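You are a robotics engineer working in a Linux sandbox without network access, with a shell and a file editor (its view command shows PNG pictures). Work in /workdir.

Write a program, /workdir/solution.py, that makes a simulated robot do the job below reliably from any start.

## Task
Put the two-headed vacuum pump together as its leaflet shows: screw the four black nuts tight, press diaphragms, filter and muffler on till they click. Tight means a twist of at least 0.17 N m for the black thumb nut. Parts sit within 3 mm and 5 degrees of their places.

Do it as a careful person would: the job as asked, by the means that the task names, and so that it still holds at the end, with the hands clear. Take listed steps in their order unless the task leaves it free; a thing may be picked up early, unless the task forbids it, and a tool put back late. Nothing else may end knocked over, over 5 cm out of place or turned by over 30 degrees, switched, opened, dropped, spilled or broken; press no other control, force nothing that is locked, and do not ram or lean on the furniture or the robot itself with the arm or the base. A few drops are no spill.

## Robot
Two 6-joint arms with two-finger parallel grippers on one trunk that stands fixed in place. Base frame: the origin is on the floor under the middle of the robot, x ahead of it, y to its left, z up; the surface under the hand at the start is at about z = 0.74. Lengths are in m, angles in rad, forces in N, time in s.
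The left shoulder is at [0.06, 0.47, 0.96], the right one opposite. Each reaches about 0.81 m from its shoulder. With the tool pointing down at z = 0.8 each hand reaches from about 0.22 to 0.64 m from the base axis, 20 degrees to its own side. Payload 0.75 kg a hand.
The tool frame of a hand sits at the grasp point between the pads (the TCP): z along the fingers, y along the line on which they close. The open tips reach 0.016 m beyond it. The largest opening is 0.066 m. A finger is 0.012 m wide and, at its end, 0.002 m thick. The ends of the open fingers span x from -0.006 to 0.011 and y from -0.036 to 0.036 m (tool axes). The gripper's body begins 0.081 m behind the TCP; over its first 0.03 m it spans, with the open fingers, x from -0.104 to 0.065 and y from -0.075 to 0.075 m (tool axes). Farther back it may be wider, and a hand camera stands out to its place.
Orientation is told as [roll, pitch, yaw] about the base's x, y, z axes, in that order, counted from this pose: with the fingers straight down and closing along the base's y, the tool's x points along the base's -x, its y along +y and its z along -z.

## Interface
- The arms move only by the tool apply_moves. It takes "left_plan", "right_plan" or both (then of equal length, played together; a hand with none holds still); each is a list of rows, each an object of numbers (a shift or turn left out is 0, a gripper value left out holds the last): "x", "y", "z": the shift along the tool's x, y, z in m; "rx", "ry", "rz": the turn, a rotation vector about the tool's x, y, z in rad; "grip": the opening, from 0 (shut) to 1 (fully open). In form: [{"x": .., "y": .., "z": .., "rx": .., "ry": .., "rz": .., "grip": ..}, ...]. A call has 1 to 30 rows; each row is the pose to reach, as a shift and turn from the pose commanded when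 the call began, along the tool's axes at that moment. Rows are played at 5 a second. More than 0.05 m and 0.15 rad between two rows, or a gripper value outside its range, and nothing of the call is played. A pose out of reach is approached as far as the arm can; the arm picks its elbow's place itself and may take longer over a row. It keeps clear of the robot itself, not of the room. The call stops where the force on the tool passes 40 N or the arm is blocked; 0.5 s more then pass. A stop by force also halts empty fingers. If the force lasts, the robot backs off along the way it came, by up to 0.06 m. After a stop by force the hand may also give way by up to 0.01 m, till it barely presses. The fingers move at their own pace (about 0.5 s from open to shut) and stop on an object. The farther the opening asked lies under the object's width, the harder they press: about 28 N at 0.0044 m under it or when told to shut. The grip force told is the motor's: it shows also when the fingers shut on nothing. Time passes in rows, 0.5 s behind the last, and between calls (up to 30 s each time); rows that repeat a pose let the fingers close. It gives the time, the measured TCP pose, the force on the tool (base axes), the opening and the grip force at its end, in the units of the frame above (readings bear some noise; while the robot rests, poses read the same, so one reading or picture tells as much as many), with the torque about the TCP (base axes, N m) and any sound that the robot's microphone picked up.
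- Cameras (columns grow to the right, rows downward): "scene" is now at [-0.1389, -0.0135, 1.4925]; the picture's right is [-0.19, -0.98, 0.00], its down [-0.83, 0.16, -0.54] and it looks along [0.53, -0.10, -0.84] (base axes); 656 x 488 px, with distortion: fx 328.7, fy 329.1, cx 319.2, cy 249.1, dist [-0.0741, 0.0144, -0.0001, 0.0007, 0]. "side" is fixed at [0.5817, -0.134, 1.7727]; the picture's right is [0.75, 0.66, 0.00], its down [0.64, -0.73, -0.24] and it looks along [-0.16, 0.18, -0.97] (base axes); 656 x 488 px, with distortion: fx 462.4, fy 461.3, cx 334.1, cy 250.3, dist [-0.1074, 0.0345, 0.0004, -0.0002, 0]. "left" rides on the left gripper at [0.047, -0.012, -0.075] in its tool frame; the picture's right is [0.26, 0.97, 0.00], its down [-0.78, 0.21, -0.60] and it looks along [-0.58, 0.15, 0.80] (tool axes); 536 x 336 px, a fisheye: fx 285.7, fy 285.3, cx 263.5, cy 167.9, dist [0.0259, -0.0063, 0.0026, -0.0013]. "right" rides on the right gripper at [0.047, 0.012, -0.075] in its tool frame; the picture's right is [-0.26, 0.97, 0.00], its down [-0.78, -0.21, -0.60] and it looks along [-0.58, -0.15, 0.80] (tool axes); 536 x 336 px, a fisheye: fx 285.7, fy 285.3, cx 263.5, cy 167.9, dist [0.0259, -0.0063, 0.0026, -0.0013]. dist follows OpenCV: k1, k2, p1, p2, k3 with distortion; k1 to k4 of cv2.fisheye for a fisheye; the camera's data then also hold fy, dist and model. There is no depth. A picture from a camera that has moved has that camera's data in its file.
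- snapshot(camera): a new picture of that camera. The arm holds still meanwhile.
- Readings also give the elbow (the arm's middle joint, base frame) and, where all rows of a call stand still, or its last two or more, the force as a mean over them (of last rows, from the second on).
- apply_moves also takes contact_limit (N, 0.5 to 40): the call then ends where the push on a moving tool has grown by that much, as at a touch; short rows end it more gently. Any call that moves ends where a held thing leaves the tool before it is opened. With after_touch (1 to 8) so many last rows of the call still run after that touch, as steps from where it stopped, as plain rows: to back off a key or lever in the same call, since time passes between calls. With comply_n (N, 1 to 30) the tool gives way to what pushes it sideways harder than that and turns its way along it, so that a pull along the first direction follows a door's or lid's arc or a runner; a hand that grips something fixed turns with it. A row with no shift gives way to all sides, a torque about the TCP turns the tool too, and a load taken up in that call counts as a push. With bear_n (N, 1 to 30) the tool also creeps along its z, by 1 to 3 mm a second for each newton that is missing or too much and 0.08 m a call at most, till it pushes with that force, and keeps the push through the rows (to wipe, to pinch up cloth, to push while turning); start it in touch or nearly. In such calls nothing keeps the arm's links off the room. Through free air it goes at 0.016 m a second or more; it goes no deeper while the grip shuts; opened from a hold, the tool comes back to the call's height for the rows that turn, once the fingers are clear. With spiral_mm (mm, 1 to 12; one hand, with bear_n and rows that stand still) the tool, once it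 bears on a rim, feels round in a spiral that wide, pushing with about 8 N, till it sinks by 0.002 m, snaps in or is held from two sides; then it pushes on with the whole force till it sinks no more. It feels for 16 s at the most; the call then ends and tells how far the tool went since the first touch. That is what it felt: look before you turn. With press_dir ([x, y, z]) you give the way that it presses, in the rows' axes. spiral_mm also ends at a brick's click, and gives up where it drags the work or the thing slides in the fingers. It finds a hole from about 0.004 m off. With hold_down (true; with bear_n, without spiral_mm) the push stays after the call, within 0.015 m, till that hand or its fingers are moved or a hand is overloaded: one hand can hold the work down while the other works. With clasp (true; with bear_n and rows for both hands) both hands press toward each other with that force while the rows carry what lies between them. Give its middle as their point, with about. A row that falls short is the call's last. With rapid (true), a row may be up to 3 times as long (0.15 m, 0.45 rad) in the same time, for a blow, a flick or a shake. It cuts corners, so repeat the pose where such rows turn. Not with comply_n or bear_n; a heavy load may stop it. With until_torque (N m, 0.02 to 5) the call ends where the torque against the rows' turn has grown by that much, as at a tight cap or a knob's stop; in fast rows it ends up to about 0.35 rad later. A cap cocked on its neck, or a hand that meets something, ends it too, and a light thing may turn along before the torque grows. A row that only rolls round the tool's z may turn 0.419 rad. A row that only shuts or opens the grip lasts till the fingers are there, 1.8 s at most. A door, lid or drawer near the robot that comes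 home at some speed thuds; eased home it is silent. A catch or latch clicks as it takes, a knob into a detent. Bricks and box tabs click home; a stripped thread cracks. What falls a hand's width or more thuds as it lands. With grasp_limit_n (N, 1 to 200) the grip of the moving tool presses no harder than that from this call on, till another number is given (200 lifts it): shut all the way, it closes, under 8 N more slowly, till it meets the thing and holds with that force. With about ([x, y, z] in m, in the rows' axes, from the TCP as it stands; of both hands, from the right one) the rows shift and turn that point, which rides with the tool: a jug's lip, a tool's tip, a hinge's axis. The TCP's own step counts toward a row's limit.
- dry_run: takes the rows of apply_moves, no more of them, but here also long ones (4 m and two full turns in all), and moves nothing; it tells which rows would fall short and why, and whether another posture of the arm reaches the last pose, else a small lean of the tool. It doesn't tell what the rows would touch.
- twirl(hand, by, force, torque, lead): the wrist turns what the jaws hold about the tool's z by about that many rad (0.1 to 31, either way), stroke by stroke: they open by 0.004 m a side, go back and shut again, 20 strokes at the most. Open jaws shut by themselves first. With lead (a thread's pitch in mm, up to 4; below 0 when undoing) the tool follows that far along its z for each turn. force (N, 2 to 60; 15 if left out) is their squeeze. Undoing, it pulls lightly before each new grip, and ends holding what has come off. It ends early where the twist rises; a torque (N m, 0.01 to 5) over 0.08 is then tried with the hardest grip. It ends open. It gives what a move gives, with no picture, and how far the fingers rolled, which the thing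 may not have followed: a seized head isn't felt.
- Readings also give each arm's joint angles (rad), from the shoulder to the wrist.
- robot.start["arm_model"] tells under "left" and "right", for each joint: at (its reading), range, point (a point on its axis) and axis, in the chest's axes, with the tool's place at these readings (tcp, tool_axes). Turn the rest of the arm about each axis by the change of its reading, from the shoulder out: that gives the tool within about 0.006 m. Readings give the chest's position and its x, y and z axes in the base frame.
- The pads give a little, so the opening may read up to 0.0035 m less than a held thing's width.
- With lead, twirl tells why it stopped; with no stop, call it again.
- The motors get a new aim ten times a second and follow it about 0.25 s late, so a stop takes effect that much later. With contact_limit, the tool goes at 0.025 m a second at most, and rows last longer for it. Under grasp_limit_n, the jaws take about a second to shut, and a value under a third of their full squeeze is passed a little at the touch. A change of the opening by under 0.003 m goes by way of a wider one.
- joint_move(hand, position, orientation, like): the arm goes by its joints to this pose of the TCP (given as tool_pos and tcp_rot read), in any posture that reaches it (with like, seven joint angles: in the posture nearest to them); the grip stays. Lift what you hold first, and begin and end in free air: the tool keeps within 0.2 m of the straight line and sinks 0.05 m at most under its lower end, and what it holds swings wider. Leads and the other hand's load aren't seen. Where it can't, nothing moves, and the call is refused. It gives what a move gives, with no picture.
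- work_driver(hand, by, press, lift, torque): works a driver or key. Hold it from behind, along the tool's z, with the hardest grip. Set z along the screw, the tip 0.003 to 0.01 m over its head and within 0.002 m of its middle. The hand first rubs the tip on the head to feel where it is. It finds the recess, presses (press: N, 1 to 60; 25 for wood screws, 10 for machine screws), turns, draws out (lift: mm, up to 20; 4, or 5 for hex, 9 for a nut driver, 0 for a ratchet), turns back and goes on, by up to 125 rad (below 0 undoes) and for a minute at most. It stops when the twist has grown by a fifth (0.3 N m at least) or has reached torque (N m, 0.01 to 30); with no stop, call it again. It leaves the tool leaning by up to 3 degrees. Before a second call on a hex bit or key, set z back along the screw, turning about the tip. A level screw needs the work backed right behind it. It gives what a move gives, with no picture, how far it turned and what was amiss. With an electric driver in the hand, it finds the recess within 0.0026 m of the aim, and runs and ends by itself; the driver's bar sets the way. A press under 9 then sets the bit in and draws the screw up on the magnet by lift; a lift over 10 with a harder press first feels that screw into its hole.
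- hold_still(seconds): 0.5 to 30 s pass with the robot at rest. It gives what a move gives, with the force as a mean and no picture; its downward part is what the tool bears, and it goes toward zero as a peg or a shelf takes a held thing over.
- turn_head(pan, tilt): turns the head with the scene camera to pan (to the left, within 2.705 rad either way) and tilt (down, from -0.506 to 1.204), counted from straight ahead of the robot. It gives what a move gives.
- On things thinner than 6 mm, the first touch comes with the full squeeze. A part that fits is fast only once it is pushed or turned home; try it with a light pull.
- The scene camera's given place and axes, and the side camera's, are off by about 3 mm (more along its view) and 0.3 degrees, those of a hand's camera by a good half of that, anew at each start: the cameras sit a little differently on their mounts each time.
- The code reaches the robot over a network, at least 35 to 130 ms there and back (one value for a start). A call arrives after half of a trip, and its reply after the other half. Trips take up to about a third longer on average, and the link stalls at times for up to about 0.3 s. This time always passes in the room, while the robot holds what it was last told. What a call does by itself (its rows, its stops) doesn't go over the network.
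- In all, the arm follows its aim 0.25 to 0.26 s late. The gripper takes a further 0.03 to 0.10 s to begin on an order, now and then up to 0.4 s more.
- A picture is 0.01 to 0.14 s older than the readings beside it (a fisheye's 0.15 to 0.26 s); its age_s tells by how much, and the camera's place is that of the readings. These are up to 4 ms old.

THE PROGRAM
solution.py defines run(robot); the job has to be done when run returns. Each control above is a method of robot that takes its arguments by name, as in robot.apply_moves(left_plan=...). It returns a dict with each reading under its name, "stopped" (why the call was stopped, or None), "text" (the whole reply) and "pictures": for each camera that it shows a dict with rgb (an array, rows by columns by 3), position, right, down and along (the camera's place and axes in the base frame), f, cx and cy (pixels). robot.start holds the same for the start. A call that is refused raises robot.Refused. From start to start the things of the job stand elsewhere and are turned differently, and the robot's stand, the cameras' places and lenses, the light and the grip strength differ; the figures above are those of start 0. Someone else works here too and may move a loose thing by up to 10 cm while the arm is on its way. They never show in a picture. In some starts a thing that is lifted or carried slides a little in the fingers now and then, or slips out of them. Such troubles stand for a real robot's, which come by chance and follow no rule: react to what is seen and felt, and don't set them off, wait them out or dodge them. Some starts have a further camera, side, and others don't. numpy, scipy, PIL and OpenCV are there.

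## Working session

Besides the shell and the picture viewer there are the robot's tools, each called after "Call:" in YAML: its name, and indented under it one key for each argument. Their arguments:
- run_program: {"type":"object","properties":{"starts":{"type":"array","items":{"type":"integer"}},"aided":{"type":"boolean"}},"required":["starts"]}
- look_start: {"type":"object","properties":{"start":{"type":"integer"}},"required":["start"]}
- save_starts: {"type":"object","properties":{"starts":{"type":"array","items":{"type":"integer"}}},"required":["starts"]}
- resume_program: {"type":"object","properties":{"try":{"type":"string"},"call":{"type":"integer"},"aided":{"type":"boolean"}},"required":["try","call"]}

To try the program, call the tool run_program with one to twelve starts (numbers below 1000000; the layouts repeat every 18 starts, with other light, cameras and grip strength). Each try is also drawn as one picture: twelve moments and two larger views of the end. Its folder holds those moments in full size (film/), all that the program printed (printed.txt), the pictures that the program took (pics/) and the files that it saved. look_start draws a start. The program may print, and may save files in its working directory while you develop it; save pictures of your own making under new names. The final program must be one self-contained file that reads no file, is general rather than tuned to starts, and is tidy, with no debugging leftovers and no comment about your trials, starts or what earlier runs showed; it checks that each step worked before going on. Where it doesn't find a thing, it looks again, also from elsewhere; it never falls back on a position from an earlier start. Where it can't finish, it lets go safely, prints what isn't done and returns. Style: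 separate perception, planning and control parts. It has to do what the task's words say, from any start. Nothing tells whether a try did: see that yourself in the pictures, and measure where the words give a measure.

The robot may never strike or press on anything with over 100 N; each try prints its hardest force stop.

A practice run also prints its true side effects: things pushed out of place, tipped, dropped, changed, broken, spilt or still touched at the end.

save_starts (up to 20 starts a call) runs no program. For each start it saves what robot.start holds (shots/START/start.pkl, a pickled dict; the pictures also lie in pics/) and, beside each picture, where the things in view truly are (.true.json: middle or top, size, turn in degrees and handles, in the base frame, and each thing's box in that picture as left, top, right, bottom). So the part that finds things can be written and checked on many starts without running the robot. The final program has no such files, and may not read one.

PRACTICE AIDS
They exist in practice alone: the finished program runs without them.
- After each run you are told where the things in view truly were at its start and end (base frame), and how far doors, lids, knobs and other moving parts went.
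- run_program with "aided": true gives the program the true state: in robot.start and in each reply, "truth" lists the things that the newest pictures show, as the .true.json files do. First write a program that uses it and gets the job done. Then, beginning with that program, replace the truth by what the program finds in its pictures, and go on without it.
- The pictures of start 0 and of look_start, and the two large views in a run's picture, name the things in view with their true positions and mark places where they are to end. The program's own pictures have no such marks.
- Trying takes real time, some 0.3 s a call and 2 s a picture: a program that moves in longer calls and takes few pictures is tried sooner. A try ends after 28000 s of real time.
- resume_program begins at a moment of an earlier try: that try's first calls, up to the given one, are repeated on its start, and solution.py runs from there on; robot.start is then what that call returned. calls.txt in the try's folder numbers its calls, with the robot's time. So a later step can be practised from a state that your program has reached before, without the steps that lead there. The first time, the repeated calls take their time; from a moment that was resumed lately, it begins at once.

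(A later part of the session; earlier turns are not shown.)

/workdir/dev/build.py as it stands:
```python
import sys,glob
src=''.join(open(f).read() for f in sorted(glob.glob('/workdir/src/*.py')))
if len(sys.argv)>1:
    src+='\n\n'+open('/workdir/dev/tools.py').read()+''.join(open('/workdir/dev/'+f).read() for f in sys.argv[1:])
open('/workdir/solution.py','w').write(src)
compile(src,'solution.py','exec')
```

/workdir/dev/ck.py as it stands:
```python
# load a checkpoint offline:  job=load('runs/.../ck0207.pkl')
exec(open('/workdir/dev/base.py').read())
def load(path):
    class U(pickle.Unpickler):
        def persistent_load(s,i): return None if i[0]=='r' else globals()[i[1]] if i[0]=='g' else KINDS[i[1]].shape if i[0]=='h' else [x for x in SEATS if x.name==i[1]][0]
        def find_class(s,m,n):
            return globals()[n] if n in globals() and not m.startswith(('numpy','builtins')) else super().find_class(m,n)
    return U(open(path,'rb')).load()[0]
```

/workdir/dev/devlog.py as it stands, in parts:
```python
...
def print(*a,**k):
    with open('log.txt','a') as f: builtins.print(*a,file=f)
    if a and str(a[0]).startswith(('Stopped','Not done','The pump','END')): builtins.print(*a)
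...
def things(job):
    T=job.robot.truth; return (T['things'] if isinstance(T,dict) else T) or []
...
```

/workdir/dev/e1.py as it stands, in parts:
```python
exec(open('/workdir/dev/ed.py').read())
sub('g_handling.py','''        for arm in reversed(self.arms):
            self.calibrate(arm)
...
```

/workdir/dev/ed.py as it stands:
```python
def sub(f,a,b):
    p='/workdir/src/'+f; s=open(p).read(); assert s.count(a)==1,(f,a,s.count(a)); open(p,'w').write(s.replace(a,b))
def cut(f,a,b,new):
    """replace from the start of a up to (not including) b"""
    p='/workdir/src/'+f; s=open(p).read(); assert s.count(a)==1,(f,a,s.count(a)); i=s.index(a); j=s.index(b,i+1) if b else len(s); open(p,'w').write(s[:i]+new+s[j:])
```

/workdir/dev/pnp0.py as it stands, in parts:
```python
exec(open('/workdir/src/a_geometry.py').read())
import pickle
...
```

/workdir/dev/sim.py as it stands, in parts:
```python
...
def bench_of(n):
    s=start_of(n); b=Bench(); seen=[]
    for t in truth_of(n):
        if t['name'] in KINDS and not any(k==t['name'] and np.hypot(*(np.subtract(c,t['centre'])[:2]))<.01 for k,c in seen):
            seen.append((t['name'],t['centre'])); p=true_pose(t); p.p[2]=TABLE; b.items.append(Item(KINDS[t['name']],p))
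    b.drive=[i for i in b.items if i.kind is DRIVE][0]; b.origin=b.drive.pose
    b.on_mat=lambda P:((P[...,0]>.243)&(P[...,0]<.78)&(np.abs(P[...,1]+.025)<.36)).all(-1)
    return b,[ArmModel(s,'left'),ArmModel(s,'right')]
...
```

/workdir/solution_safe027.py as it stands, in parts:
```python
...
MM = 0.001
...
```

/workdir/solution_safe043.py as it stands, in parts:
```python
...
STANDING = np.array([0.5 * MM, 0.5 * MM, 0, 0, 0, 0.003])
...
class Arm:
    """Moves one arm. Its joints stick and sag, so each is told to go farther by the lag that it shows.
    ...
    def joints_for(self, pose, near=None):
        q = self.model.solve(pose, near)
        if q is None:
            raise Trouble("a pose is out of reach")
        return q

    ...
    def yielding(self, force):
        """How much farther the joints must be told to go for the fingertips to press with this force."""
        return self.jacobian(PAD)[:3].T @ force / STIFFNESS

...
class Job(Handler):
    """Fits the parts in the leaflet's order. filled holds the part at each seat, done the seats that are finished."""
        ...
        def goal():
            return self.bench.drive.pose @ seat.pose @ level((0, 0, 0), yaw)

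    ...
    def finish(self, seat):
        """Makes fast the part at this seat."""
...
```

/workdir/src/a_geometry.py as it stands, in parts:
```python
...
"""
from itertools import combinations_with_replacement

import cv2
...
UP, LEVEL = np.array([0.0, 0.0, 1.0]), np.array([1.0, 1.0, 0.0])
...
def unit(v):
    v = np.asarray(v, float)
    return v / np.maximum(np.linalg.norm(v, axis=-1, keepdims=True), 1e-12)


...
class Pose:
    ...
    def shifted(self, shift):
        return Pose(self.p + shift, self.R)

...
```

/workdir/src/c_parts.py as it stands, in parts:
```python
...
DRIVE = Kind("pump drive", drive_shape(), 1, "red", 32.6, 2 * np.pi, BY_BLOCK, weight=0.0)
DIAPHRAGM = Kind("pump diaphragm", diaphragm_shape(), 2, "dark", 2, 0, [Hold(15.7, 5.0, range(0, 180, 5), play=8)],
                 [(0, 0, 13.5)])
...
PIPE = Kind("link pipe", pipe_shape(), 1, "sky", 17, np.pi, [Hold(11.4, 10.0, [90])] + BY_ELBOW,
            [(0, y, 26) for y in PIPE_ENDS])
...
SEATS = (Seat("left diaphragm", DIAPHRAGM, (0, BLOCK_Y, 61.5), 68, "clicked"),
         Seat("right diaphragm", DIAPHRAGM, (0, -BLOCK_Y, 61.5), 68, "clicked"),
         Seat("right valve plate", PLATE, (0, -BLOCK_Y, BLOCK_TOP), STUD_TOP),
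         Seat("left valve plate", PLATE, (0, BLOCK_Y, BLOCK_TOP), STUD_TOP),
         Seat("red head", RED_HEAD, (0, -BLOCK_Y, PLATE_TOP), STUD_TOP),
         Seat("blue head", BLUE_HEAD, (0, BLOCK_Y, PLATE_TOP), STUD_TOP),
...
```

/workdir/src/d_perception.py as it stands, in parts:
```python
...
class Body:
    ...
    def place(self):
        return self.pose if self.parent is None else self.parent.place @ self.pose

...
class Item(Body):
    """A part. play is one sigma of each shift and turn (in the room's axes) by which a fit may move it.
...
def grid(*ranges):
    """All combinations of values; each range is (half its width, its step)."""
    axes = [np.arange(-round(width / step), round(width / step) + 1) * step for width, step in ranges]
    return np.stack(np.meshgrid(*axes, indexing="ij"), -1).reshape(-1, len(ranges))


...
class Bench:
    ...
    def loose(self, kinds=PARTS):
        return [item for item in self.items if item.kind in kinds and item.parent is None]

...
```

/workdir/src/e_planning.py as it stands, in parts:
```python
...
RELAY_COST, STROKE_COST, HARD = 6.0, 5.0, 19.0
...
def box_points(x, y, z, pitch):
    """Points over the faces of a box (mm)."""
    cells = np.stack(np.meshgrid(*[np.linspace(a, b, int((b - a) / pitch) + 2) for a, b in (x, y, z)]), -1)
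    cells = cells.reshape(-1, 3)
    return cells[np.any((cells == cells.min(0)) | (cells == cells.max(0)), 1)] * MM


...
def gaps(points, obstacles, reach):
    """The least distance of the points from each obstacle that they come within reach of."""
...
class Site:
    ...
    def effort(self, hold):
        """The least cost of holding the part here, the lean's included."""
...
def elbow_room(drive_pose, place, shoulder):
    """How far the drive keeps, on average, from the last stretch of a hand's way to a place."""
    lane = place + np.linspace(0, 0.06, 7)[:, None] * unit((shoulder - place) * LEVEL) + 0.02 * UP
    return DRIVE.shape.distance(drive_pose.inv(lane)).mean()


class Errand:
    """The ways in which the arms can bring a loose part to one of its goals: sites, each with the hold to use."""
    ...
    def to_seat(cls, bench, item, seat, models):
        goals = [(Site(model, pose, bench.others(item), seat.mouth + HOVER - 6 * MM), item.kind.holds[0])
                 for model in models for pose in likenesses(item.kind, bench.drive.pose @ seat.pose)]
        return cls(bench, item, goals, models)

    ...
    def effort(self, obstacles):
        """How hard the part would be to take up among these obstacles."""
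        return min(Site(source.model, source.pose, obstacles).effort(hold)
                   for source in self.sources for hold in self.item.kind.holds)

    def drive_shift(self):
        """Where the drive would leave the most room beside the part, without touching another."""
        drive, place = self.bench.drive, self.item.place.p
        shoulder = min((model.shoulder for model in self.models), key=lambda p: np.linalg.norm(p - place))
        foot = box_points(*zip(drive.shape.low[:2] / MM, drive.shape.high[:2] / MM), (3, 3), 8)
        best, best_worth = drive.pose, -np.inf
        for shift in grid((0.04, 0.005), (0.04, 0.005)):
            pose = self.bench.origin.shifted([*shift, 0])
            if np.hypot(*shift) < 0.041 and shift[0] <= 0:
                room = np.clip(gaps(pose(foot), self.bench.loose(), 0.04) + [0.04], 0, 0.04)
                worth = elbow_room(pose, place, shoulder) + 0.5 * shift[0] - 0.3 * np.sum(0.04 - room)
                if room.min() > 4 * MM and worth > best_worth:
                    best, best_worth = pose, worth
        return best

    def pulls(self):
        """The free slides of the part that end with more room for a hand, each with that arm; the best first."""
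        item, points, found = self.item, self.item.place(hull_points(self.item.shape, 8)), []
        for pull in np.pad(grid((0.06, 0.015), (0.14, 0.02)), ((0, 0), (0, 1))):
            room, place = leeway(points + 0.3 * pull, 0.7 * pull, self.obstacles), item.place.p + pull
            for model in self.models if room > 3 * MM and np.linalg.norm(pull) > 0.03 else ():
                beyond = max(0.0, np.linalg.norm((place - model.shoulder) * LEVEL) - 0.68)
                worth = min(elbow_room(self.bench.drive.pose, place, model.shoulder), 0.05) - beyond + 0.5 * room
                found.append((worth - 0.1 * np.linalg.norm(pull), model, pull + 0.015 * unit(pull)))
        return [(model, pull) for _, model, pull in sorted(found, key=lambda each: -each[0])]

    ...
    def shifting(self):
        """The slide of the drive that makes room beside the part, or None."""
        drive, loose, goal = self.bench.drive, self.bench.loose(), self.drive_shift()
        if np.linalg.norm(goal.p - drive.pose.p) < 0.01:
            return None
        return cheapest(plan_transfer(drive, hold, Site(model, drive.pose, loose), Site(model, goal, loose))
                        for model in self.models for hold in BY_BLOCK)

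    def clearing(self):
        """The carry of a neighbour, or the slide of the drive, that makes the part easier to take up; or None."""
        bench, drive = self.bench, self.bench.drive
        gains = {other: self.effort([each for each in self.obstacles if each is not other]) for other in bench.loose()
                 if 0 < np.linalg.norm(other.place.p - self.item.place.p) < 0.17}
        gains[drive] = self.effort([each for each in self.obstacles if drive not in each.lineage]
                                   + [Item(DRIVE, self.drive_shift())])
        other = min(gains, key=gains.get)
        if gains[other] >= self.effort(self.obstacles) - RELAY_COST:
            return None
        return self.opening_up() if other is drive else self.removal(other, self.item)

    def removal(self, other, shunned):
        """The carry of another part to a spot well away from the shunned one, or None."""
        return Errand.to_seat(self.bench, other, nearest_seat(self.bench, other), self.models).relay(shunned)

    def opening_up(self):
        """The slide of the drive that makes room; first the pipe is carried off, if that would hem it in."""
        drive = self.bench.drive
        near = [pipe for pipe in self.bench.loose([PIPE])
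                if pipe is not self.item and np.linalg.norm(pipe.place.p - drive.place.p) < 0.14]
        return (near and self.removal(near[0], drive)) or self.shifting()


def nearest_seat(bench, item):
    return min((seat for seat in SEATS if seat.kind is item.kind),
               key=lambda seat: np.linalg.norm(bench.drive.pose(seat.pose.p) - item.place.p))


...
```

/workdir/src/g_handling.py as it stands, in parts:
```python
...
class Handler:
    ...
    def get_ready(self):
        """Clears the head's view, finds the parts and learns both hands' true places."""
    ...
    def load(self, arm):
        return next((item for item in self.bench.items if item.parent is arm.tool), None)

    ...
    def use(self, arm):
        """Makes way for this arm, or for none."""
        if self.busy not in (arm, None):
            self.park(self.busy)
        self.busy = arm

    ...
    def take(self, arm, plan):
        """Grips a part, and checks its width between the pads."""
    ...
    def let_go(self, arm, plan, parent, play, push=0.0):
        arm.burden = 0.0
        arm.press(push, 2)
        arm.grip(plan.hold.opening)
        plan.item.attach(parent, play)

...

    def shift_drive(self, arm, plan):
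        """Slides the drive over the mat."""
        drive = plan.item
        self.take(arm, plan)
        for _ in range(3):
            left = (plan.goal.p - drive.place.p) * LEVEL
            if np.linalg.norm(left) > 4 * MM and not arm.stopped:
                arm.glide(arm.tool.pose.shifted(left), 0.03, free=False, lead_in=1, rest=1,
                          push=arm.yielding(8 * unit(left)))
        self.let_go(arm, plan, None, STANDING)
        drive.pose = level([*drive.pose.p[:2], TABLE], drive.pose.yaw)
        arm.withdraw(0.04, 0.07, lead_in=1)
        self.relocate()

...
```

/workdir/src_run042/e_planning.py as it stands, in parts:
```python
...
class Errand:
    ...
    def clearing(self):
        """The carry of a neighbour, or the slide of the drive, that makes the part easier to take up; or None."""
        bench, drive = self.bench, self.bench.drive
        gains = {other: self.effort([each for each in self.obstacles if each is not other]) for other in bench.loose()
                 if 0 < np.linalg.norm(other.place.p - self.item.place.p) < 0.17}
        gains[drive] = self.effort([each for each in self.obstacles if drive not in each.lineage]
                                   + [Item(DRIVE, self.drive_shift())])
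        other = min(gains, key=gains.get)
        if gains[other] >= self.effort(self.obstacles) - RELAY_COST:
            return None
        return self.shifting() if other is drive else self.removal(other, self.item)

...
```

```bash
cd /workdir; cat > dev/t12.py <<'EOF'
exec(open('/workdir/dev/sim.py').read())
from multiprocessing import Pool
def job(n):
    b,models=bench_of(n); out=[]
    pipe=b.loose([PIPE])[0]
    dia=min(b.loose([DIAPHRAGM]),key=lambda i:abs(i.place.p[1]+.025))
    e=Errand.to_seat(b,dia,SEATS[1],models); p=Errand.to_seat(b,pipe,SEATS[10],models)
    out.append(f'{n} pipe {(pipe.place.p*1e3).round()} dia {(dia.place.p*1e3).round()} best {((e.drive_shift().p-b.origin.p)*1e3).round()}')
    for sh in ((0,0),(0,20),(0,40),(-10,10),(-10,30),(-15,5),(-15,15),(-15,30),(-20,15),(-20,30),(-25,15),(-30,15),(-40,5)):
        D=Item(DRIVE,b.origin.shifted(np.r_[sh,0]*MM))
        out.append(f'   {sh} dia {e.effort([o for o in e.obstacles if o is not b.drive]+[D]):.1f} pipe {p.effort([o for o in p.obstacles if o is not b.drive]+[D]):.1f}')
    return '\n'.join(out)
with Pool(2) as P:
    for s in P.imap(job,[0,10,13]): print(s,flush=True)
EOF
export OMP_NUM_THREADS=1 OPENBLAS_NUM_THREADS=1; timeout 560 python3 dev/t12.py
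```

```text
0 pipe [443. -18. 740.] dia [662. -94. 740.] best [-30.  15.   0.]
   (0, 0) dia inf pipe 0.6
   (0, 20) dia 12.2 pipe 0.5
   (0, 40) dia 9.1 pipe 0.4
   (-10, 10) dia 15.5 pipe 0.7
   (-10, 30) dia 10.7 pipe 1.7
   (-15, 5) dia inf pipe 0.6
   (-15, 15) dia 13.7 pipe 1.7
   (-15, 30) dia 10.7 pipe 1.7
   (-20, 15) dia 13.7 pipe 2.4
   (-20, 30) dia 10.7 pipe 1.9
   (-25, 15) dia 13.7 pipe 10.0
   (-30, 15) dia 12.9 pipe inf
   (-40, 5) dia 10.2 pipe inf
10 pipe [434. -31. 740.] dia [648. -97. 740.] best [-15.   5.   0.]
   (0, 0) dia 18.5 pipe 0.3
   (0, 20) dia 9.0 pipe 0.3
   (0, 40) dia 6.4 pipe 0.3
   (-10, 10) dia 10.4 pipe 0.3
   (-10, 30) dia 7.9 pipe 0.3
   (-15, 5) dia 11.1 pipe 0.3
   (-15, 15) dia 9.2 pipe 0.3
   (-15, 30) dia 7.9 pipe 0.3
   (-20, 15) dia 9.2 pipe 0.4
   (-20, 30) dia 7.4 pipe 0.3
   (-25, 15) dia 9.0 pipe 0.6
   (-30, 15) dia 9.0 pipe 0.7
   (-40, 5) dia 9.5 pipe 1.9
13 pipe [442. -18. 740.] dia [ 633. -103.  740.] best [-15.  10.   0.]
   (0, 0) dia inf pipe 0.3
   (0, 20) dia 8.6 pipe 0.3
   (0, 40) dia 5.0 pipe 0.3
   (-10, 10) dia 8.0 pipe 0.3
   (-10, 30) dia 5.0 pipe 0.7
   (-15, 5) dia 7.9 pipe 0.3
   (-15, 15) dia 6.8 pipe 0.6
   (-15, 30) dia 5.4 pipe 1.2
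   (-20, 15) dia 6.4 pipe 1.1
   (-20, 30) dia 5.4 pipe 1.4
   (-25, 15) dia 6.6 pipe 2.5
   (-30, 15) dia 6.7 pipe 3.1
   (-40, 5) dia 6.7 pipe inf
```

```bash
cd /workdir; head -3 dev/t[0-9]*.py | cut -c1-160; grep -n "drive_shift" src/*.py
```

```text
==> dev/t1.py <==
exec(open('/workdir/dev/ck.py').read())
job=load('/workdir/runs/024_start35/ck0107.pkl')
b=job.bench; seat=SEATS[2]

==> dev/t10.py <==
__name__='x'; exec(open('/workdir/dev/t9.py').read())
rows={}
for n,f in cases('runs'):

==> dev/t11.py <==
# offline: whole job's plans and routes for each layout
exec(open('/workdir/dev/sim.py').read())
from multiprocessing import Pool

==> dev/t12.py <==
exec(open('/workdir/dev/sim.py').read())
from multiprocessing import Pool
def job(n):

==> dev/t13.py <==
import glob,numpy as np,itertools,sys
sys.path.insert(0,'dev')
from t12 import recs

==> dev/t14.py <==
# errors of the held part's estimate at the last look before entry, and what followed
import re,glob,sys,numpy as np,collections
np.set_printoptions(precision=1,suppress=True,linewidth=200)

==> dev/t15.py <==
import sys,numpy as np
sys.path.insert(0,'/workdir/dev')
from t12 import recs

==> dev/t16.py <==
# offline: a diaphragm moved to behind the drive
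exec(open('/workdir/dev/sim.py').read())
from multiprocessing import Pool

==> dev/t17.py <==
import pickle,glob,numpy as np,collections,re
rows=[]
for f in sorted(glob.glob('runs/0[34][90]_start*/lag.pkl')):

==> dev/t18.py <==
exec(open('/workdir/dev/sim.py').read())
for p in ([.631,-.017],[.64,-.03]):
    b,models=bench_of(0)

==> dev/t19.py <==
import glob,re,collections
n=0; carries=collections.Counter()
for f in sorted(glob.glob('runs/0*_start*/log.txt')):

==> dev/t2.py <==
exec(open('/workdir/dev/ck.py').read())
def pic(run,name):
    d=json.load(open(f'/workdir/runs/{run}/pics/{name}.json')); d['rgb']=cv2.imread(f'/workdir/runs/{run}/pics/{name}.png')[:,:,::-1].copy(); return d

==> dev/t20.py <==
exec(open('/workdir/dev/ck.py').read())
def load3(path):
    class U(pickle.Unpickler):

==> dev/t21.py <==
# offline: any part moved by 4-10 cm at the moment of its fetch
exec(open('/workdir/dev/sim.py').read())
from multiprocessing import Pool

==> dev/t22.py <==
__name__='x'; exec(open('/workdir/dev/t20.py').read())
import itertools
SLANTS=[turn([*v,0]) for v in grid((1.0,0.2),(1.0,0.2)) if np.hypot(*v)<1.05]

==> dev/t23.py <==
__name__='x'; exec(open('/workdir/dev/t20.py').read())
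SIDE=Pose([-17.1*MM,0,8.45*MM],turn([0,np.pi/2,0]))
ims=[]

==> dev/t24.py <==
__name__='x'; exec(open('/workdir/dev/t20.py').read())
for s in map(int,sys.argv[1:]):
    F=sorted(glob.glob(f'runs/042_start{s}/fall_*_[lr].pkl'))

==> dev/t25.py <==
# offline: the pipe lying on its side
exec(open('/workdir/dev/sim.py').read())
from multiprocessing import Pool

==> dev/t26.py <==
exec(open('/workdir/dev/sim.py').read())
b,models=bench_of(0); m=models[0]
for roll in (-54,-45):

==> dev/t3.py <==
exec(open('/workdir/dev/ck.py').read())
import glob
A=[]

==> dev/t4.py <==
exec(open('/workdir/dev/ck.py').read())
job=load('/workdir/runs/026_start50/ck0007.pkl'); ref=load('/workdir/runs/026_start50/ck0053.pkl')
b=ref.bench; models=ref.models

==> dev/t5.py <==
exec(open('/workdir/dev/ck.py').read())
ref=load('/workdir/runs/026_start50/ck0053.pkl')
b=ref.bench; models=ref.models

==> dev/t6.py <==
exec(open('/workdir/dev/sim.py').read())
rng=np.random.default_rng(int(sys.argv[1]))
for n in range(int(sys.argv[1]),18,2):

==> dev/t7.py <==
exec(open('/workdir/dev/base.py').read())
from PIL import Image
def pic(path):

==> dev/t8.py <==
exec(open('/workdir/dev/ck.py').read())
job=load('/workdir/runs/031_start64/ck0047.pkl'); arm=job.arms[1]; m=arm.model; b=job.bench
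print(m.limits)

==> dev/t9.py <==
# detector on the head pictures: saved starts (arms in the way) and the runs' first overlooks
exec(open('/workdir/dev/base.py').read())
import re
src/e_planning.py:395:    def drive_shift(self):
src/e_planning.py:436:        drive, loose, goal = self.bench.drive, self.bench.loose(), self.drive_shift()
src/e_planning.py:448:                                   + [Item(DRIVE, self.drive_shift())])
```

```bash
cd /workdir; cat dev/t16.py dev/t21.py; cat > dev/e2.py <<'EOF'
exec(open('/workdir/dev/ed.py').read())
sub('e_planning.py','return self.opening_up() if other is drive else','return self.shifting() if other is drive else')
cut('e_planning.py','    def opening_up(self):','\n\ndef nearest_seat','''    def opening_up(self):
        """The slide of the drive that makes room for raking; first the pipe is carried off, if that would hem it in."""
        drive = self.bench.drive
        near = [pipe for pipe in self.bench.loose([PIPE]) if np.linalg.norm(pipe.place.p - drive.place.p) < 0.14]
        return (near and self.removal(near[0], drive)) or self.shifting()
''')
cut('e_planning.py','    def drive_shift(self):','    def pulls(self):','''    def effort_beside(self, pose):
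        """How hard the part would be to take up with the drive at this pose."""
        return self.effort([item for item in self.obstacles if self.bench.drive not in item.lineage]
                           + [Item(DRIVE, pose)])

    @cached_property
    def drive_shift(self):
        """Where the drive would leave the most room beside the part, without touching another."""
        drive, place = self.bench.drive, self.item.place.p
        shoulder = min((model.shoulder for model in self.models), key=lambda p: np.linalg.norm(p - place))
        foot = box_points(*zip(drive.shape.low[:2] / MM, drive.shape.high[:2] / MM), (3, 3), 8)
        worths = {drive.pose: -np.inf}
        for shift in grid((0.04, 0.008), (0.04, 0.008)):
            pose = self.bench.origin.shifted([*shift, 0])
            room = np.clip(gaps(pose(foot), self.bench.loose(), 0.04) + [0.04], 0, 0.04)
            if np.hypot(*shift) < 0.041 and shift[0] <= 0 and room.min() > 4 * MM:
                worths[pose] = (elbow_room(pose, place, shoulder) + 0.5 * shift[0] - 0.3 * np.sum(0.04 - room)
                                - 0.003 * min(self.effort_beside(pose), 1.5 * HARD))
        return max(worths, key=worths.get)

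''')
sub('e_planning.py','self.bench.loose(), self.drive_shift()','self.bench.loose(), self.drive_shift')
cut('e_planning.py','        gains[drive] = self.effort(','        other = min(gains','''        gains[drive] = self.effort_beside(self.drive_shift)
''')
sub('a_geometry.py','from itertools import combinations_with_replacement\n','from functools import cached_property\nfrom itertools import combinations_with_replacement\n')
EOF
python3 dev/e2.py; head -20 src/a_geometry.py; python3 --version; export OMP_NUM_THREADS=1 OPENBLAS_NUM_THREADS=1; timeout 560 python3 dev/t11.py 0 10 13 16
```

```text
# offline: a diaphragm moved to behind the drive
exec(open('/workdir/dev/sim.py').read())
from multiprocessing import Pool
def case(a):
    n,k=a; rng=np.random.default_rng(n*100+k); b,models=bench_of(n); t0=time.time()
    ds=sorted(b.loose([DIAPHRAGM]),key=lambda i:-i.place.p[1])
    if len(ds)<2: return a,'two not known',[]
    it=ds[k%2]; p0=it.pose
    for _ in range(200):
        h=rng.uniform(0,2*np.pi); it.pose=p0.shifted(rng.uniform(.07,.1)*np.array([np.cos(h),np.sin(h),0]))
        if free(b,it) and it.pose.p[0]<.69 and abs(it.pose.p[1]-b.drive.pose.p[1])<.075 and it.pose.p[0]>.58: break
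    else: return a,'no place',[]
    where=(it.pose.p[:2]*1e3).round()
    return a,where,play(b,models,SEATS[:2])+[f'{time.time()-t0:.0f}s']
if __name__=='__main__':
    with Pool(int(os.environ.get('NP',2))) as P:
        for r in P.imap(case,[(n,k) for k in range(int(sys.argv[1]),int(sys.argv[2])) for n in range(18)]): print(r[0],r[1],*r[2],flush=True)
# offline: any part moved by 4-10 cm at the moment of its fetch
exec(open('/workdir/dev/sim.py').read())
from multiprocessing import Pool
import copy
def layout(n):
    b,models=bench_of(n); out=[]; rng=np.random.default_rng(n+100*int(sys.argv[1]))
    for si,seat in enumerate(SEATS):
        place=b.drive.pose(seat.pose.p*[1,3,1])
        parts=sorted(b.loose([seat.kind]),key=lambda i:np.linalg.norm(i.place.p-place))
        if not parts: continue
        it=parts[0]; state={i:dict(vars(i)) for i in b.items}
        for k in range(3 if seat.kind in (FILTER,MUFFLER) else 1 if seat.kind is NUT else 2):
            p0=it.pose
            for _ in range(200):
                h=rng.uniform(0,2*np.pi); d=rng.uniform(.045,.1)*np.array([np.cos(h),np.sin(h),0]); it.pose=p0.shifted(d)
                pts=p0(hull_points(it.shape,8))
                if free(b,it) and leeway(pts+.2*d,.8*d,b.others(it))>0 and it.pose.p[0]>.27: break
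            where=(it.pose.p[:2]*1e3).round(); t0=time.time()
            s=play(b,models,[seat] if seat.kind is not DIAPHRAGM else SEATS[si:2])
            print(n,seat.name,(p0.p[:2]*1e3).round(),where,*s,f'{time.time()-t0:.0f}s',flush=True)
            for i,v in state.items(): vars(i).update(v)
        play(b,models,[seat])
if __name__=='__main__':
    with Pool(2) as P: list(P.imap(layout,range(18)))
"""Assembles the two-headed vacuum pump in the order of its leaflet.

The parts are found by fitting their shapes to the pictures. Every fine move is
measured in the hand's own camera, since the arm's readings are too coarse for it.
"""
from functools import cached_property
from itertools import combinations_with_replacement

import cv2
import numpy as np
from scipy.spatial.transform import Rotation


class Trouble(Exception):
    """A step did not work."""


# ======================================================================
# Geometry
# ======================================================================
Python 3.13.15
0 SHIFT[ 0. 40.] diaR12 r-plaL13 r-heaL12 r-heaR10 r-pipL17 pipL9 r-filR9 r-mufL11 73s
10 SHIFT[-16.  24.] diaR11 r-plaL18 r-heaL11 r-heaR11 r-pipL16 filR13 r-mufL8 67s
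13 SHIFT[-16.  16.] diaR10 r-plaL19 r-heaL12 r-heaR23 r-pipL19 filR11 r-mufL11 70s
16 diaL19 r-plaR18 r-heaL10 r-heaR12 r-pipR19 filR11 r-mufL7 61s
```

```bash
cd /workdir; for r in runs/045_* runs/046_*; do echo $r; grep SHIFT $r/log.txt | cut -c1-170; done; grep -h -i "drive" shots/1000/pics/*scene*.true.json | head -3; python3 - <<'EOF'
import json,glob
d=json.load(open(glob.glob('/workdir/shots/1000/pics/*scene*.true.json')[0]))
T=d['things'] if isinstance(d,dict) else d
print([t for t in T if t['name']=='pump drive'])
EOF
```

```text
runs/045_start0
SHIFT lift 0 F [-1.  2.  5.] want [-30.  15.  -0.] [([0.54, -0.025, 0.79], -90.0)]
SHIFT lifted F [-2.  3.  4.] [-30.4  14.5  -0. ]
SHIFT step F [-22.  24.   0.] [-26.9  12.5  -0. ] lean 0.1 STOP lead [ 0. -6. -1.  0.  0.  0.]
SHIFT step F [-22.  23.  -0.] [-21.9  10.1  -1. ] lean 0.3 STOP lead [ 0. -6. -1.  0.  0.  0.]
SHIFT step F [-14.  15.  -2.] [-19.8   9.4  -2.8] lean 1.0 STOP lead [ 0. -6. -1.  0.  0.  0.]
SHIFT done [-20.4   8.9   0. ] [([0.531, -0.019, 0.79], -89.0)]
runs/045_start13
SHIFT lift 0 F [ 15. -17.  -2.] want [-15.  10.  -0.] [([0.54, -0.025, 0.79], -90.0)]
SHIFT lifted F [ 14. -15.  -1.] [-14.4  10.3  -0.1]
SHIFT step F [-24.  26.   0.] [-10.4   7.6   0.4] lean 0.4 STOP lead [ 0. -5. -1.  0.  0.  0.]
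SHIFT step F [-20.  22.  -0.] [-8.7  6.8 -0.6] lean 0.3 STOP lead [ 0. -5. -1.  0.  0.  0.]
SHIFT step F [-24.  25.   0.] [-1.8  2.8 -1.1] lean 0.7 STOP lead [ 0. -5. -1.  0.  0.  0.]
SHIFT done [-4.6  2.7  0. ] [([0.531, -0.017, 0.79], -88.0)]
runs/045_start18
SHIFT lift 6 F [-5.  5.  3.] want [-30.  15.  -0.] [([0.54, -0.025, 0.79], -90.0)]
SHIFT lifted F [ -5.   4. -18.] [-30.   15.4   0.1]
SHIFT step F [-21.  24.  -1.] [-28.   13.2   0.2] lean 0.3 STOP lead [ 0. -7. -1.  0.  0.  0.]
SHIFT step F [-20.  23.  -2.] [-26.3  11.9  -0.7] lean 0.5 STOP lead [ 0. -7. -1.  0.  0.  0.]
SHIFT step F [-20.  22.  -1.] [-23.9  10.6  -0.8] lean 0.6 STOP lead [ 0. -7. -1.  0.  0.  0.]
SHIFT done [-22.6  11.    0. ] [([0.533, -0.02, 0.79], -90.0)]
runs/045_start31
SHIFT lift 6 F [-7.  7.  5.] want [-15.  10.  -0.] [([0.54, -0.025, 0.79], -90.0)]
SHIFT lifted F [  4.  -4. -14.] [-15.5   9.6  -0.8]
SHIFT step F [-20.  23.  -3.] [-13.9   8.3  -0.7] lean 0.3 STOP lead [ 0. -7.  0.  0.  0.  0.]
SHIFT step F [-20.  22.  -2.] [-11.9   7.7  -1.6] lean 0.5 STOP lead [ 0. -7.  0.  0.  0.  0.]
SHIFT step F [-24.  26.   1.] [-7.6  4.1 -1.2] lean 0.1 STOP lead [ 0. -7.  0.  0.  0.  0.]
SHIFT done [-8.1  4.5  0. ] [([0.533, -0.019, 0.79], -90.0)]
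runs/045_start36
SHIFT lift 12 F [ 12. -13.  -2.] want [-30.  15.  -0.] [([0.54, -0.025, 0.79], -90.0)]
SHIFT lifted F [ -0.   1. -14.] [-31.1  14.8  -1. ]
SHIFT step F [-16.  20.   0.] [-32.2  13.   -1. ] lean 1.6 STOP lead [ 0. -8.  0.  0. -0.  0.]
SHIFT step F [-20.  22.   0.] [-30.2  12.3  -2.1] lean 1.7 STOP lead [ 0. -8.  0.  0. -0.  0.]
SHIFT step F [-14.  16.  -0.] [-28.3  11.6  -2.9] lean 2.0 STOP lead [ 0. -8.  0.  0. -0.  0.]
SHIFT done [-26.3  12.9   0. ] [([0.537, -0.022, 0.79], -89.0)]
runs/045_start49
SHIFT lift 12 F [-16.  18.   2.] want [-15.  10.  -0.] [([0.54, -0.025, 0.79], -90.0)]
SHIFT lifted F [ 17. -18. -17.] [-16.9   9.2  -1.6]
SHIFT step F [-18.  22.  -5.] [-17.9   8.7  -0.4] lean 1.3 STOP lead [ 0. -8.  0.  0.  0.  0.]
SHIFT step F [-16.  19.  -3.] [-17.3   8.3  -1.7] lean 1.8 STOP lead [ 0. -8.  0.  0.  0.  0.]
SHIFT step F [-21.  24.  -2.] [-14.7   7.1  -2.3] lean 1.9 STOP lead [ 0. -8.  0.  0.  0.  0.]
SHIFT done [-12.5   6.9   0. ] [([0.539, -0.022, 0.79], -91.0)]
runs/045_start54
SHIFT lift 18 F [-7.  6.  4.] want [-30.  15.  -0.] [([0.54, -0.025, 0.79], -90.0)]
SHIFT lifted F [  7. -11. -25.] [-34.7  13.9  -2.2]
SHIFT step F [-16.  19.  -5.] [-36.9  10.7  -0.2] lean 3.4 STOP lead [ 0. -6. -2.  0.  0.  0.]
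SHIFT step F [-16.  20.  -2.] [-35.5  11.1  -0.9] lean 3.4 STOP lead [ 0. -6. -2.  0.  0.  0.]
SHIFT step F [-14.  16.  -1.] [-34.6  10.9  -2.1] lean 3.7 STOP lead [ 0. -5. -2.  0.  0.  0.]
SHIFT done [-30.6  12.    0. ] [([0.542, -0.022, 0.79], -91.0)]
runs/045_start67
SHIFT lift 18 F [-3.  4. -7.] want [-15.  10.  -0.] [([0.54, -0.025, 0.79], -90.0)]
SHIFT lifted F [  7.  -7. -18.] [-20.2   8.6  -2. ]
SHIFT step F [-14.  16.  -6.] [-22.6   6.9  -0.5] lean 2.2 STOP lead [ 0. -6.  0.  0.  0.  0.]
SHIFT step F [-19.  22.  -4.] [-22.    7.   -0.9] lean 2.5 STOP lead [ 0. -6.  0.  0.  0.  0.]
SHIFT step F [-20.  23.  -2.] [-19.5   6.6  -0.9] lean 2.2 STOP lead [ 0. -6.  0.  0.  0.  0.]
SHIFT done [-17.1   7.6   0. ] [([0.543, -0.022, 0.79], -92.0)]
runs/046_start0
SHIFT 36 8 0.03 stretch 0.535 F [-8. 12.  3.] want [-30.  15.  -0.] [([0.54, -0.025, 0.79], -90.0)]
SHIFT lifted F [-8. 12.  3.] [-30.   15.5  -0. ]
SHIFT step F [ 24. -23.  -7.] [ 0.8  0.5 -2. ] lean 1.3  lead [ 16. -37.   6.  16.  14. -20.]
SHIFT done [-3.9 -2.1  0. ] [([0.515, -0.008, 0.79], -87.0)]
runs/046_start18
SHIFT 48 8 0.03 stretch 0.515 F [-5.  6.  4.] want [-30.  16.  -0.] [([0.54, -0.025, 0.79], -90.0)]
SHIFT lifted F [-5.  6.  4.] [-30.1  16.1  -0. ]
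SHIFT step F [ 23. -20. -10.] [-1.3 -1.  -0.9] lean 0.6  lead [ 21. -38.   8.  19.  11.   6.]
SHIFT done [-2.2 -2.5  0. ] [([0.512, -0.007, 0.79], -89.0)]
runs/046_start36
SHIFT 36 0 0.012 stretch 0.536 F [-8. 11.  3.] want [-30.  15.   0.] [([0.54, -0.025, 0.79], -90.0)]
SHIFT lifted F [-8. 11.  3.] [-29.8  15.1   0. ]
SHIFT step F [ 22. -22. -11.] [-7.1  1.  -1.7] lean 0.9  lead [  9. -56.  12.   8.   5. -10.]
SHIFT step F [ 22. -22. -13.] [-5.3  0.5 -2.8] lean 1.6  lead [  8. -53.   4.  13.   7.  -9.]
SHIFT step F [ 22. -23. -11.] [-5.2  0.5 -3.3] lean 2.0  lead [  9. -56.  12.   1.   2.   6.]
SHIFT done [-5.8 -1.2  0. ] [([0.516, -0.009, 0.79], -89.0)]
runs/046_start54
SHIFT 48 0 0.012 stretch 0.515 F [-7.  6.  6.] want [-30.  15.  -0.] [([0.54, -0.025, 0.79], -90.0)]
SHIFT lifted F [-7.  6.  6.] [-29.9  15.2  -0. ]
SHIFT step F [ 21. -21. -12.] [-6.4  0.4 -1.6] lean 0.6  lead [ 12. -53.   9.   6.   6.  -0.]
SHIFT step F [ 18. -19. -12.] [-4.9 -0.3 -2.2] lean 0.9  lead [ 10. -52.   7.   3.   7.   4.]
SHIFT step F [ 18. -22. -13.] [-4.7 -0.3 -2.5] lean 1.1  lead [ 11. -52.   9.  -2.   8.  10.]
SHIFT done [-5.5 -1.3  0. ] [([0.516, -0.009, 0.79], -90.0)]
{"time_s": 0.0, "things": [{"name": "valve plate", "centre": [0.55, 0.145, 0.745], "size": [0.056, 0.1, 0.01], "yaw": -88.0, "tilt": 0, "foot_top_z": [0.74, 0.75], "box": [231, 225, 252, 255]}, {"name": "blue pump head", "centre": [0.58, -0.321, 0.752], "size": [0.056, 0.1, 0.025], "yaw": -120.0, "tilt": 0, "foot_top_z": [0.74, 0.765], "box": [388, 206, 417, 237]}, {"name": "valve plate", "centre": [0.525, -0.192, 0.745], "size": [0.056, 0.1, 0.01], "yaw": -87.0, "tilt": 0, "foot_top_z": [0.74, 0.75], "box": [349, 223, 377, 254]}, {"name": "red pump head", "centre": [0.531, 0.235, 0.752], "size": [0.056, 0.1, 0.025], "yaw":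 -79.0, "tilt": 0, "foot_top_z": [0.74, 0.765], "box": [196, 230, 221, 264]}, {"name": "link pipe", "centre": [0.434, -0.031, 0.753], "size": [0.125, 0.017, 0.026], "yaw": -68.0, "tilt": 0, "foot_top_z": [0.74, 0.766], "box": [284, 254, 328, 280]}, {"name": "pump diaphragm", "centre": [0.655, 0.157, 0.747], "size": [0.044, 0.044, 0.014], "yaw": -98.0, "tilt": 0, "foot_top_z": [0.74, 0.754], "box": [232, 209, 247, 220]}, {"name": "black thumb nut", "centre": [0.377, 0.088, 0.747], "size": [0.024, 0.024, 0.015], "yaw": -95.0, "tilt": 0, "foot_top_z": [0.74, 0.755], "box": [256, 284, 265, 294]}, {"name": "black thumb nut", "centre": [0.308, 0.011, 0.747], "size": [0.024, 0.024, 0.015], "yaw": -52.0, "tilt": 0, "foot_top_z": [0.74, 0.755], "box": [288, 306, 299, 316]}, {"name": "pump diaphragm", "centre": [0.648, -0.097, 0.747], "size": [0.044, 0.044, 0.014], "yaw": -96.0, "tilt": 0, "foot_top_z": [0.74, 0.754], "box": [317, 205, 331, 209]}, {"name": "black thumb nut", "centre": [0.364, -0.028, 0.747], "size": [0.024, 0.024, 0.015], "yaw": -112.0, "tilt": 0, "foot_top_z": [0.74, 0.755], "box": [303, 285, 313, 295]}, {"name": "black thumb nut", "centre": [0.412, -0.232, 0.747], "size": [0.024, 0.024, 0.015], "yaw": -106.0, "tilt": 0, "foot_top_z": [0.74, 0.755], "box": [380, 263, 389, 273]}, {"name": "inlet filter", "centre": [0.735, -0.266, 0.76], "size": [0.024, 0.024, 0.04], "yaw": -95.0, "tilt": 0, "foot_top_z": [0.74, 0.78], "box": [370, 178, 378, 191]}, {"name": "exhaust muffler", "centre": [0.631, 0.269, 0.755], "size": [0.021, 0.021, 0.031], "yaw": -82.0, "tilt": 0, "foot_top_z": [0.74, 0.771], "box": [195, 213, 204, 226]}, {"name": "pump drive", "centre": [0.54, -0.025, 0.79], "size": [0.21, 0.108, 0.1], "yaw": -90.0, "tilt": 0, "foot_top_z": [0.74, 0.84], "box": [265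, 202, 342, 256]}]}
[{'name': 'pump drive', 'centre': [0.54, -0.025, 0.79], 'size': [0.21, 0.108, 0.1], 'yaw': -90.0, 'tilt': 0, 'foot_top_z': [0.74, 0.84], 'box': [265, 202, 342, 256]}]
```

```bash
cd /workdir; cp src_run047/e_planning.py src_run047/a_geometry.py src/; cat > dev/e3.py <<'EOF'
exec(open('/workdir/dev/ed.py').read())
sub('e_planning.py','''"""Where the drive would leave the most room beside the part, without touching another."""''','''"""Where the drive would leave the most room beside the part, without hemming another in."""''')
sub('e_planning.py','''                worth = elbow_room(pose, place, shoulder) + 0.5 * shift[0] - 0.3 * np.sum(0.04 - room)
''','''                hemming = np.sum(0.3 * (0.04 - room) + np.maximum(0, 0.015 - room))
                worth = elbow_room(pose, place, shoulder) + 0.5 * shift[0] - hemming
''')
EOF
python3 dev/e3.py; export OMP_NUM_THREADS=1 OPENBLAS_NUM_THREADS=1; timeout 560 python3 dev/t11.py 0 10 13 9
```

```text
0 SHIFT[-20.  15.] diaR18 r-heaL9 r-heaR10 r-pipR28 filR10 r-mufL10 45s
10 SHIFT[-5. 10.] diaR13 r-plaL20 r-heaL11 r-heaR12 r-pipL18 filR13 r-mufL8 62s
13 SHIFT[-5. 10.] diaR13 r-plaL20 r-heaL12 r-heaR25 r-pipL19 r-filR10 r-mufL11 65s
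9 diaR18 r-heaL11 r-heaR15 pipR13 filR11 r-mufL11 50s
```

```bash
cd /workdir; cp src_run047/e_planning.py src_run047/a_geometry.py src/; cat > dev/e3.py <<'EOF'
exec(open('/workdir/dev/ed.py').read())
cut('e_planning.py','    def drive_shift(self):','    def pulls(self):','''    def effort_beside(self, pose):
        """How hard the part would be to take up with the drive at this pose."""
        apart = [item for item in self.obstacles if self.bench.drive not in item.lineage]
        return self.effort(apart + [Item(DRIVE, pose)])

    @cached_property
    def drive_shift(self):
        """Where, close to its first place, the drive would leave the most room beside the part and touch no other."""
        drive, place = self.bench.drive, self.item.place.p
        shoulder = min((model.shoulder for model in self.models), key=lambda p: np.linalg.norm(p - place))
        foot = box_points(*zip(drive.shape.low[:2] / MM, drive.shape.high[:2] / MM), (3, 3), 8)
        worths = {drive.pose: -np.inf}
        for shift in grid((0.035, 0.007), (0.035, 0.007)):
            pose = self.bench.origin.shifted([*shift, 0])
            room = np.clip(gaps(pose(foot), self.bench.loose(), 0.04) + [0.04], 0, 0.04)
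            if np.hypot(*shift) < 0.036 and shift[0] <= 0 and room.min() > 4 * MM:
                worths[pose] = (elbow_room(pose, place, shoulder) + 0.5 * shift[0] - 0.3 * np.sum(0.04 - room)
                                - 0.003 * min(self.effort_beside(pose), 1.5 * HARD))
        return max(worths, key=worths.get)

''')
sub('e_planning.py','self.bench.loose(), self.drive_shift()','self.bench.loose(), self.drive_shift')
cut('e_planning.py','        gains[drive] = self.effort(','        other = min(gains','''        gains[drive] = self.effort_beside(self.drive_shift)
''')
sub('a_geometry.py','from itertools import combinations_with_replacement\n','from functools import cached_property\nfrom itertools import combinations_with_replacement\n')
cut('g_handling.py','    def shift_drive(self, arm, plan):','        self.let_go(arm, plan, None, STANDING)','''    def shift_drive(self, arm, plan):
        """Slides the drive over the mat; by as much as the joints trail, they are told to go farther."""
        drive = plan.item
        self.take(arm, plan)
        push = arm.yielding(8 * unit(plan.goal.p - drive.place.p))
        for _ in range(3):
            left = (plan.goal.p - drive.place.p) * LEVEL
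            if np.linalg.norm(left) > 4 * MM and not arm.stopped:
                target = arm.tool.pose.shifted(left)
                arm.glide(target, 0.03, free=False, lead_in=1, rest=1, push=push)
                push = push + arm.joints_for(target, arm.q) - arm.q
''')
EOF
python3 dev/e3.py; cat > dev/x_shift2.py <<'EOF'

_sd=Job.shift_drive
def shift_drive(self,arm,plan):
    tr=lambda:[(t['centre'][:2],t['yaw']+90,t['tilt']) for t in things(self) if t['name']=='pump drive']
    print('SHIFT want',((plan.goal.p-plan.item.place.p)*1e3).round(),arm.side,'est',(plan.item.place.p*1e3).round(),tr())
    G=Arm.glide
    def glide(a,*x,**k):
        r=G(a,*x,**k)
        if plan.item.parent: print('SHIFT step F',arm.wrench[:3].round(),((plan.goal.p-plan.item.place.p)*1e3).round(1),'lean',np.degrees(plan.item.place.lean).round(1),'yaw',np.degrees(plan.item.place.yaw).round(1),'STOP' if arm.stopped else '','lead',((arm.order-arm.q)*1e3).round())
        return r
    Arm.glide=glide
    try: _sd(self,arm,plan)
    finally: Arm.glide=G
    print('SHIFT done left',((plan.goal.p-plan.item.place.p)*1e3).round(1),'est',(plan.item.place.p*1e3).round(),np.degrees(plan.item.place.yaw).round(1),tr())
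Job.shift_drive=shift_drive
EOF
cat > dev/x_two.py <<'EOF'

def assemble(self):
    self.get_ready()
    for seat in SEATS[1:2]: self.finish(seat)
    self.use(None)
Job.assemble=assemble
EOF
python3 dev/build.py devlog.py x_shift2.py x_two.py
```

```text
(no output)
```

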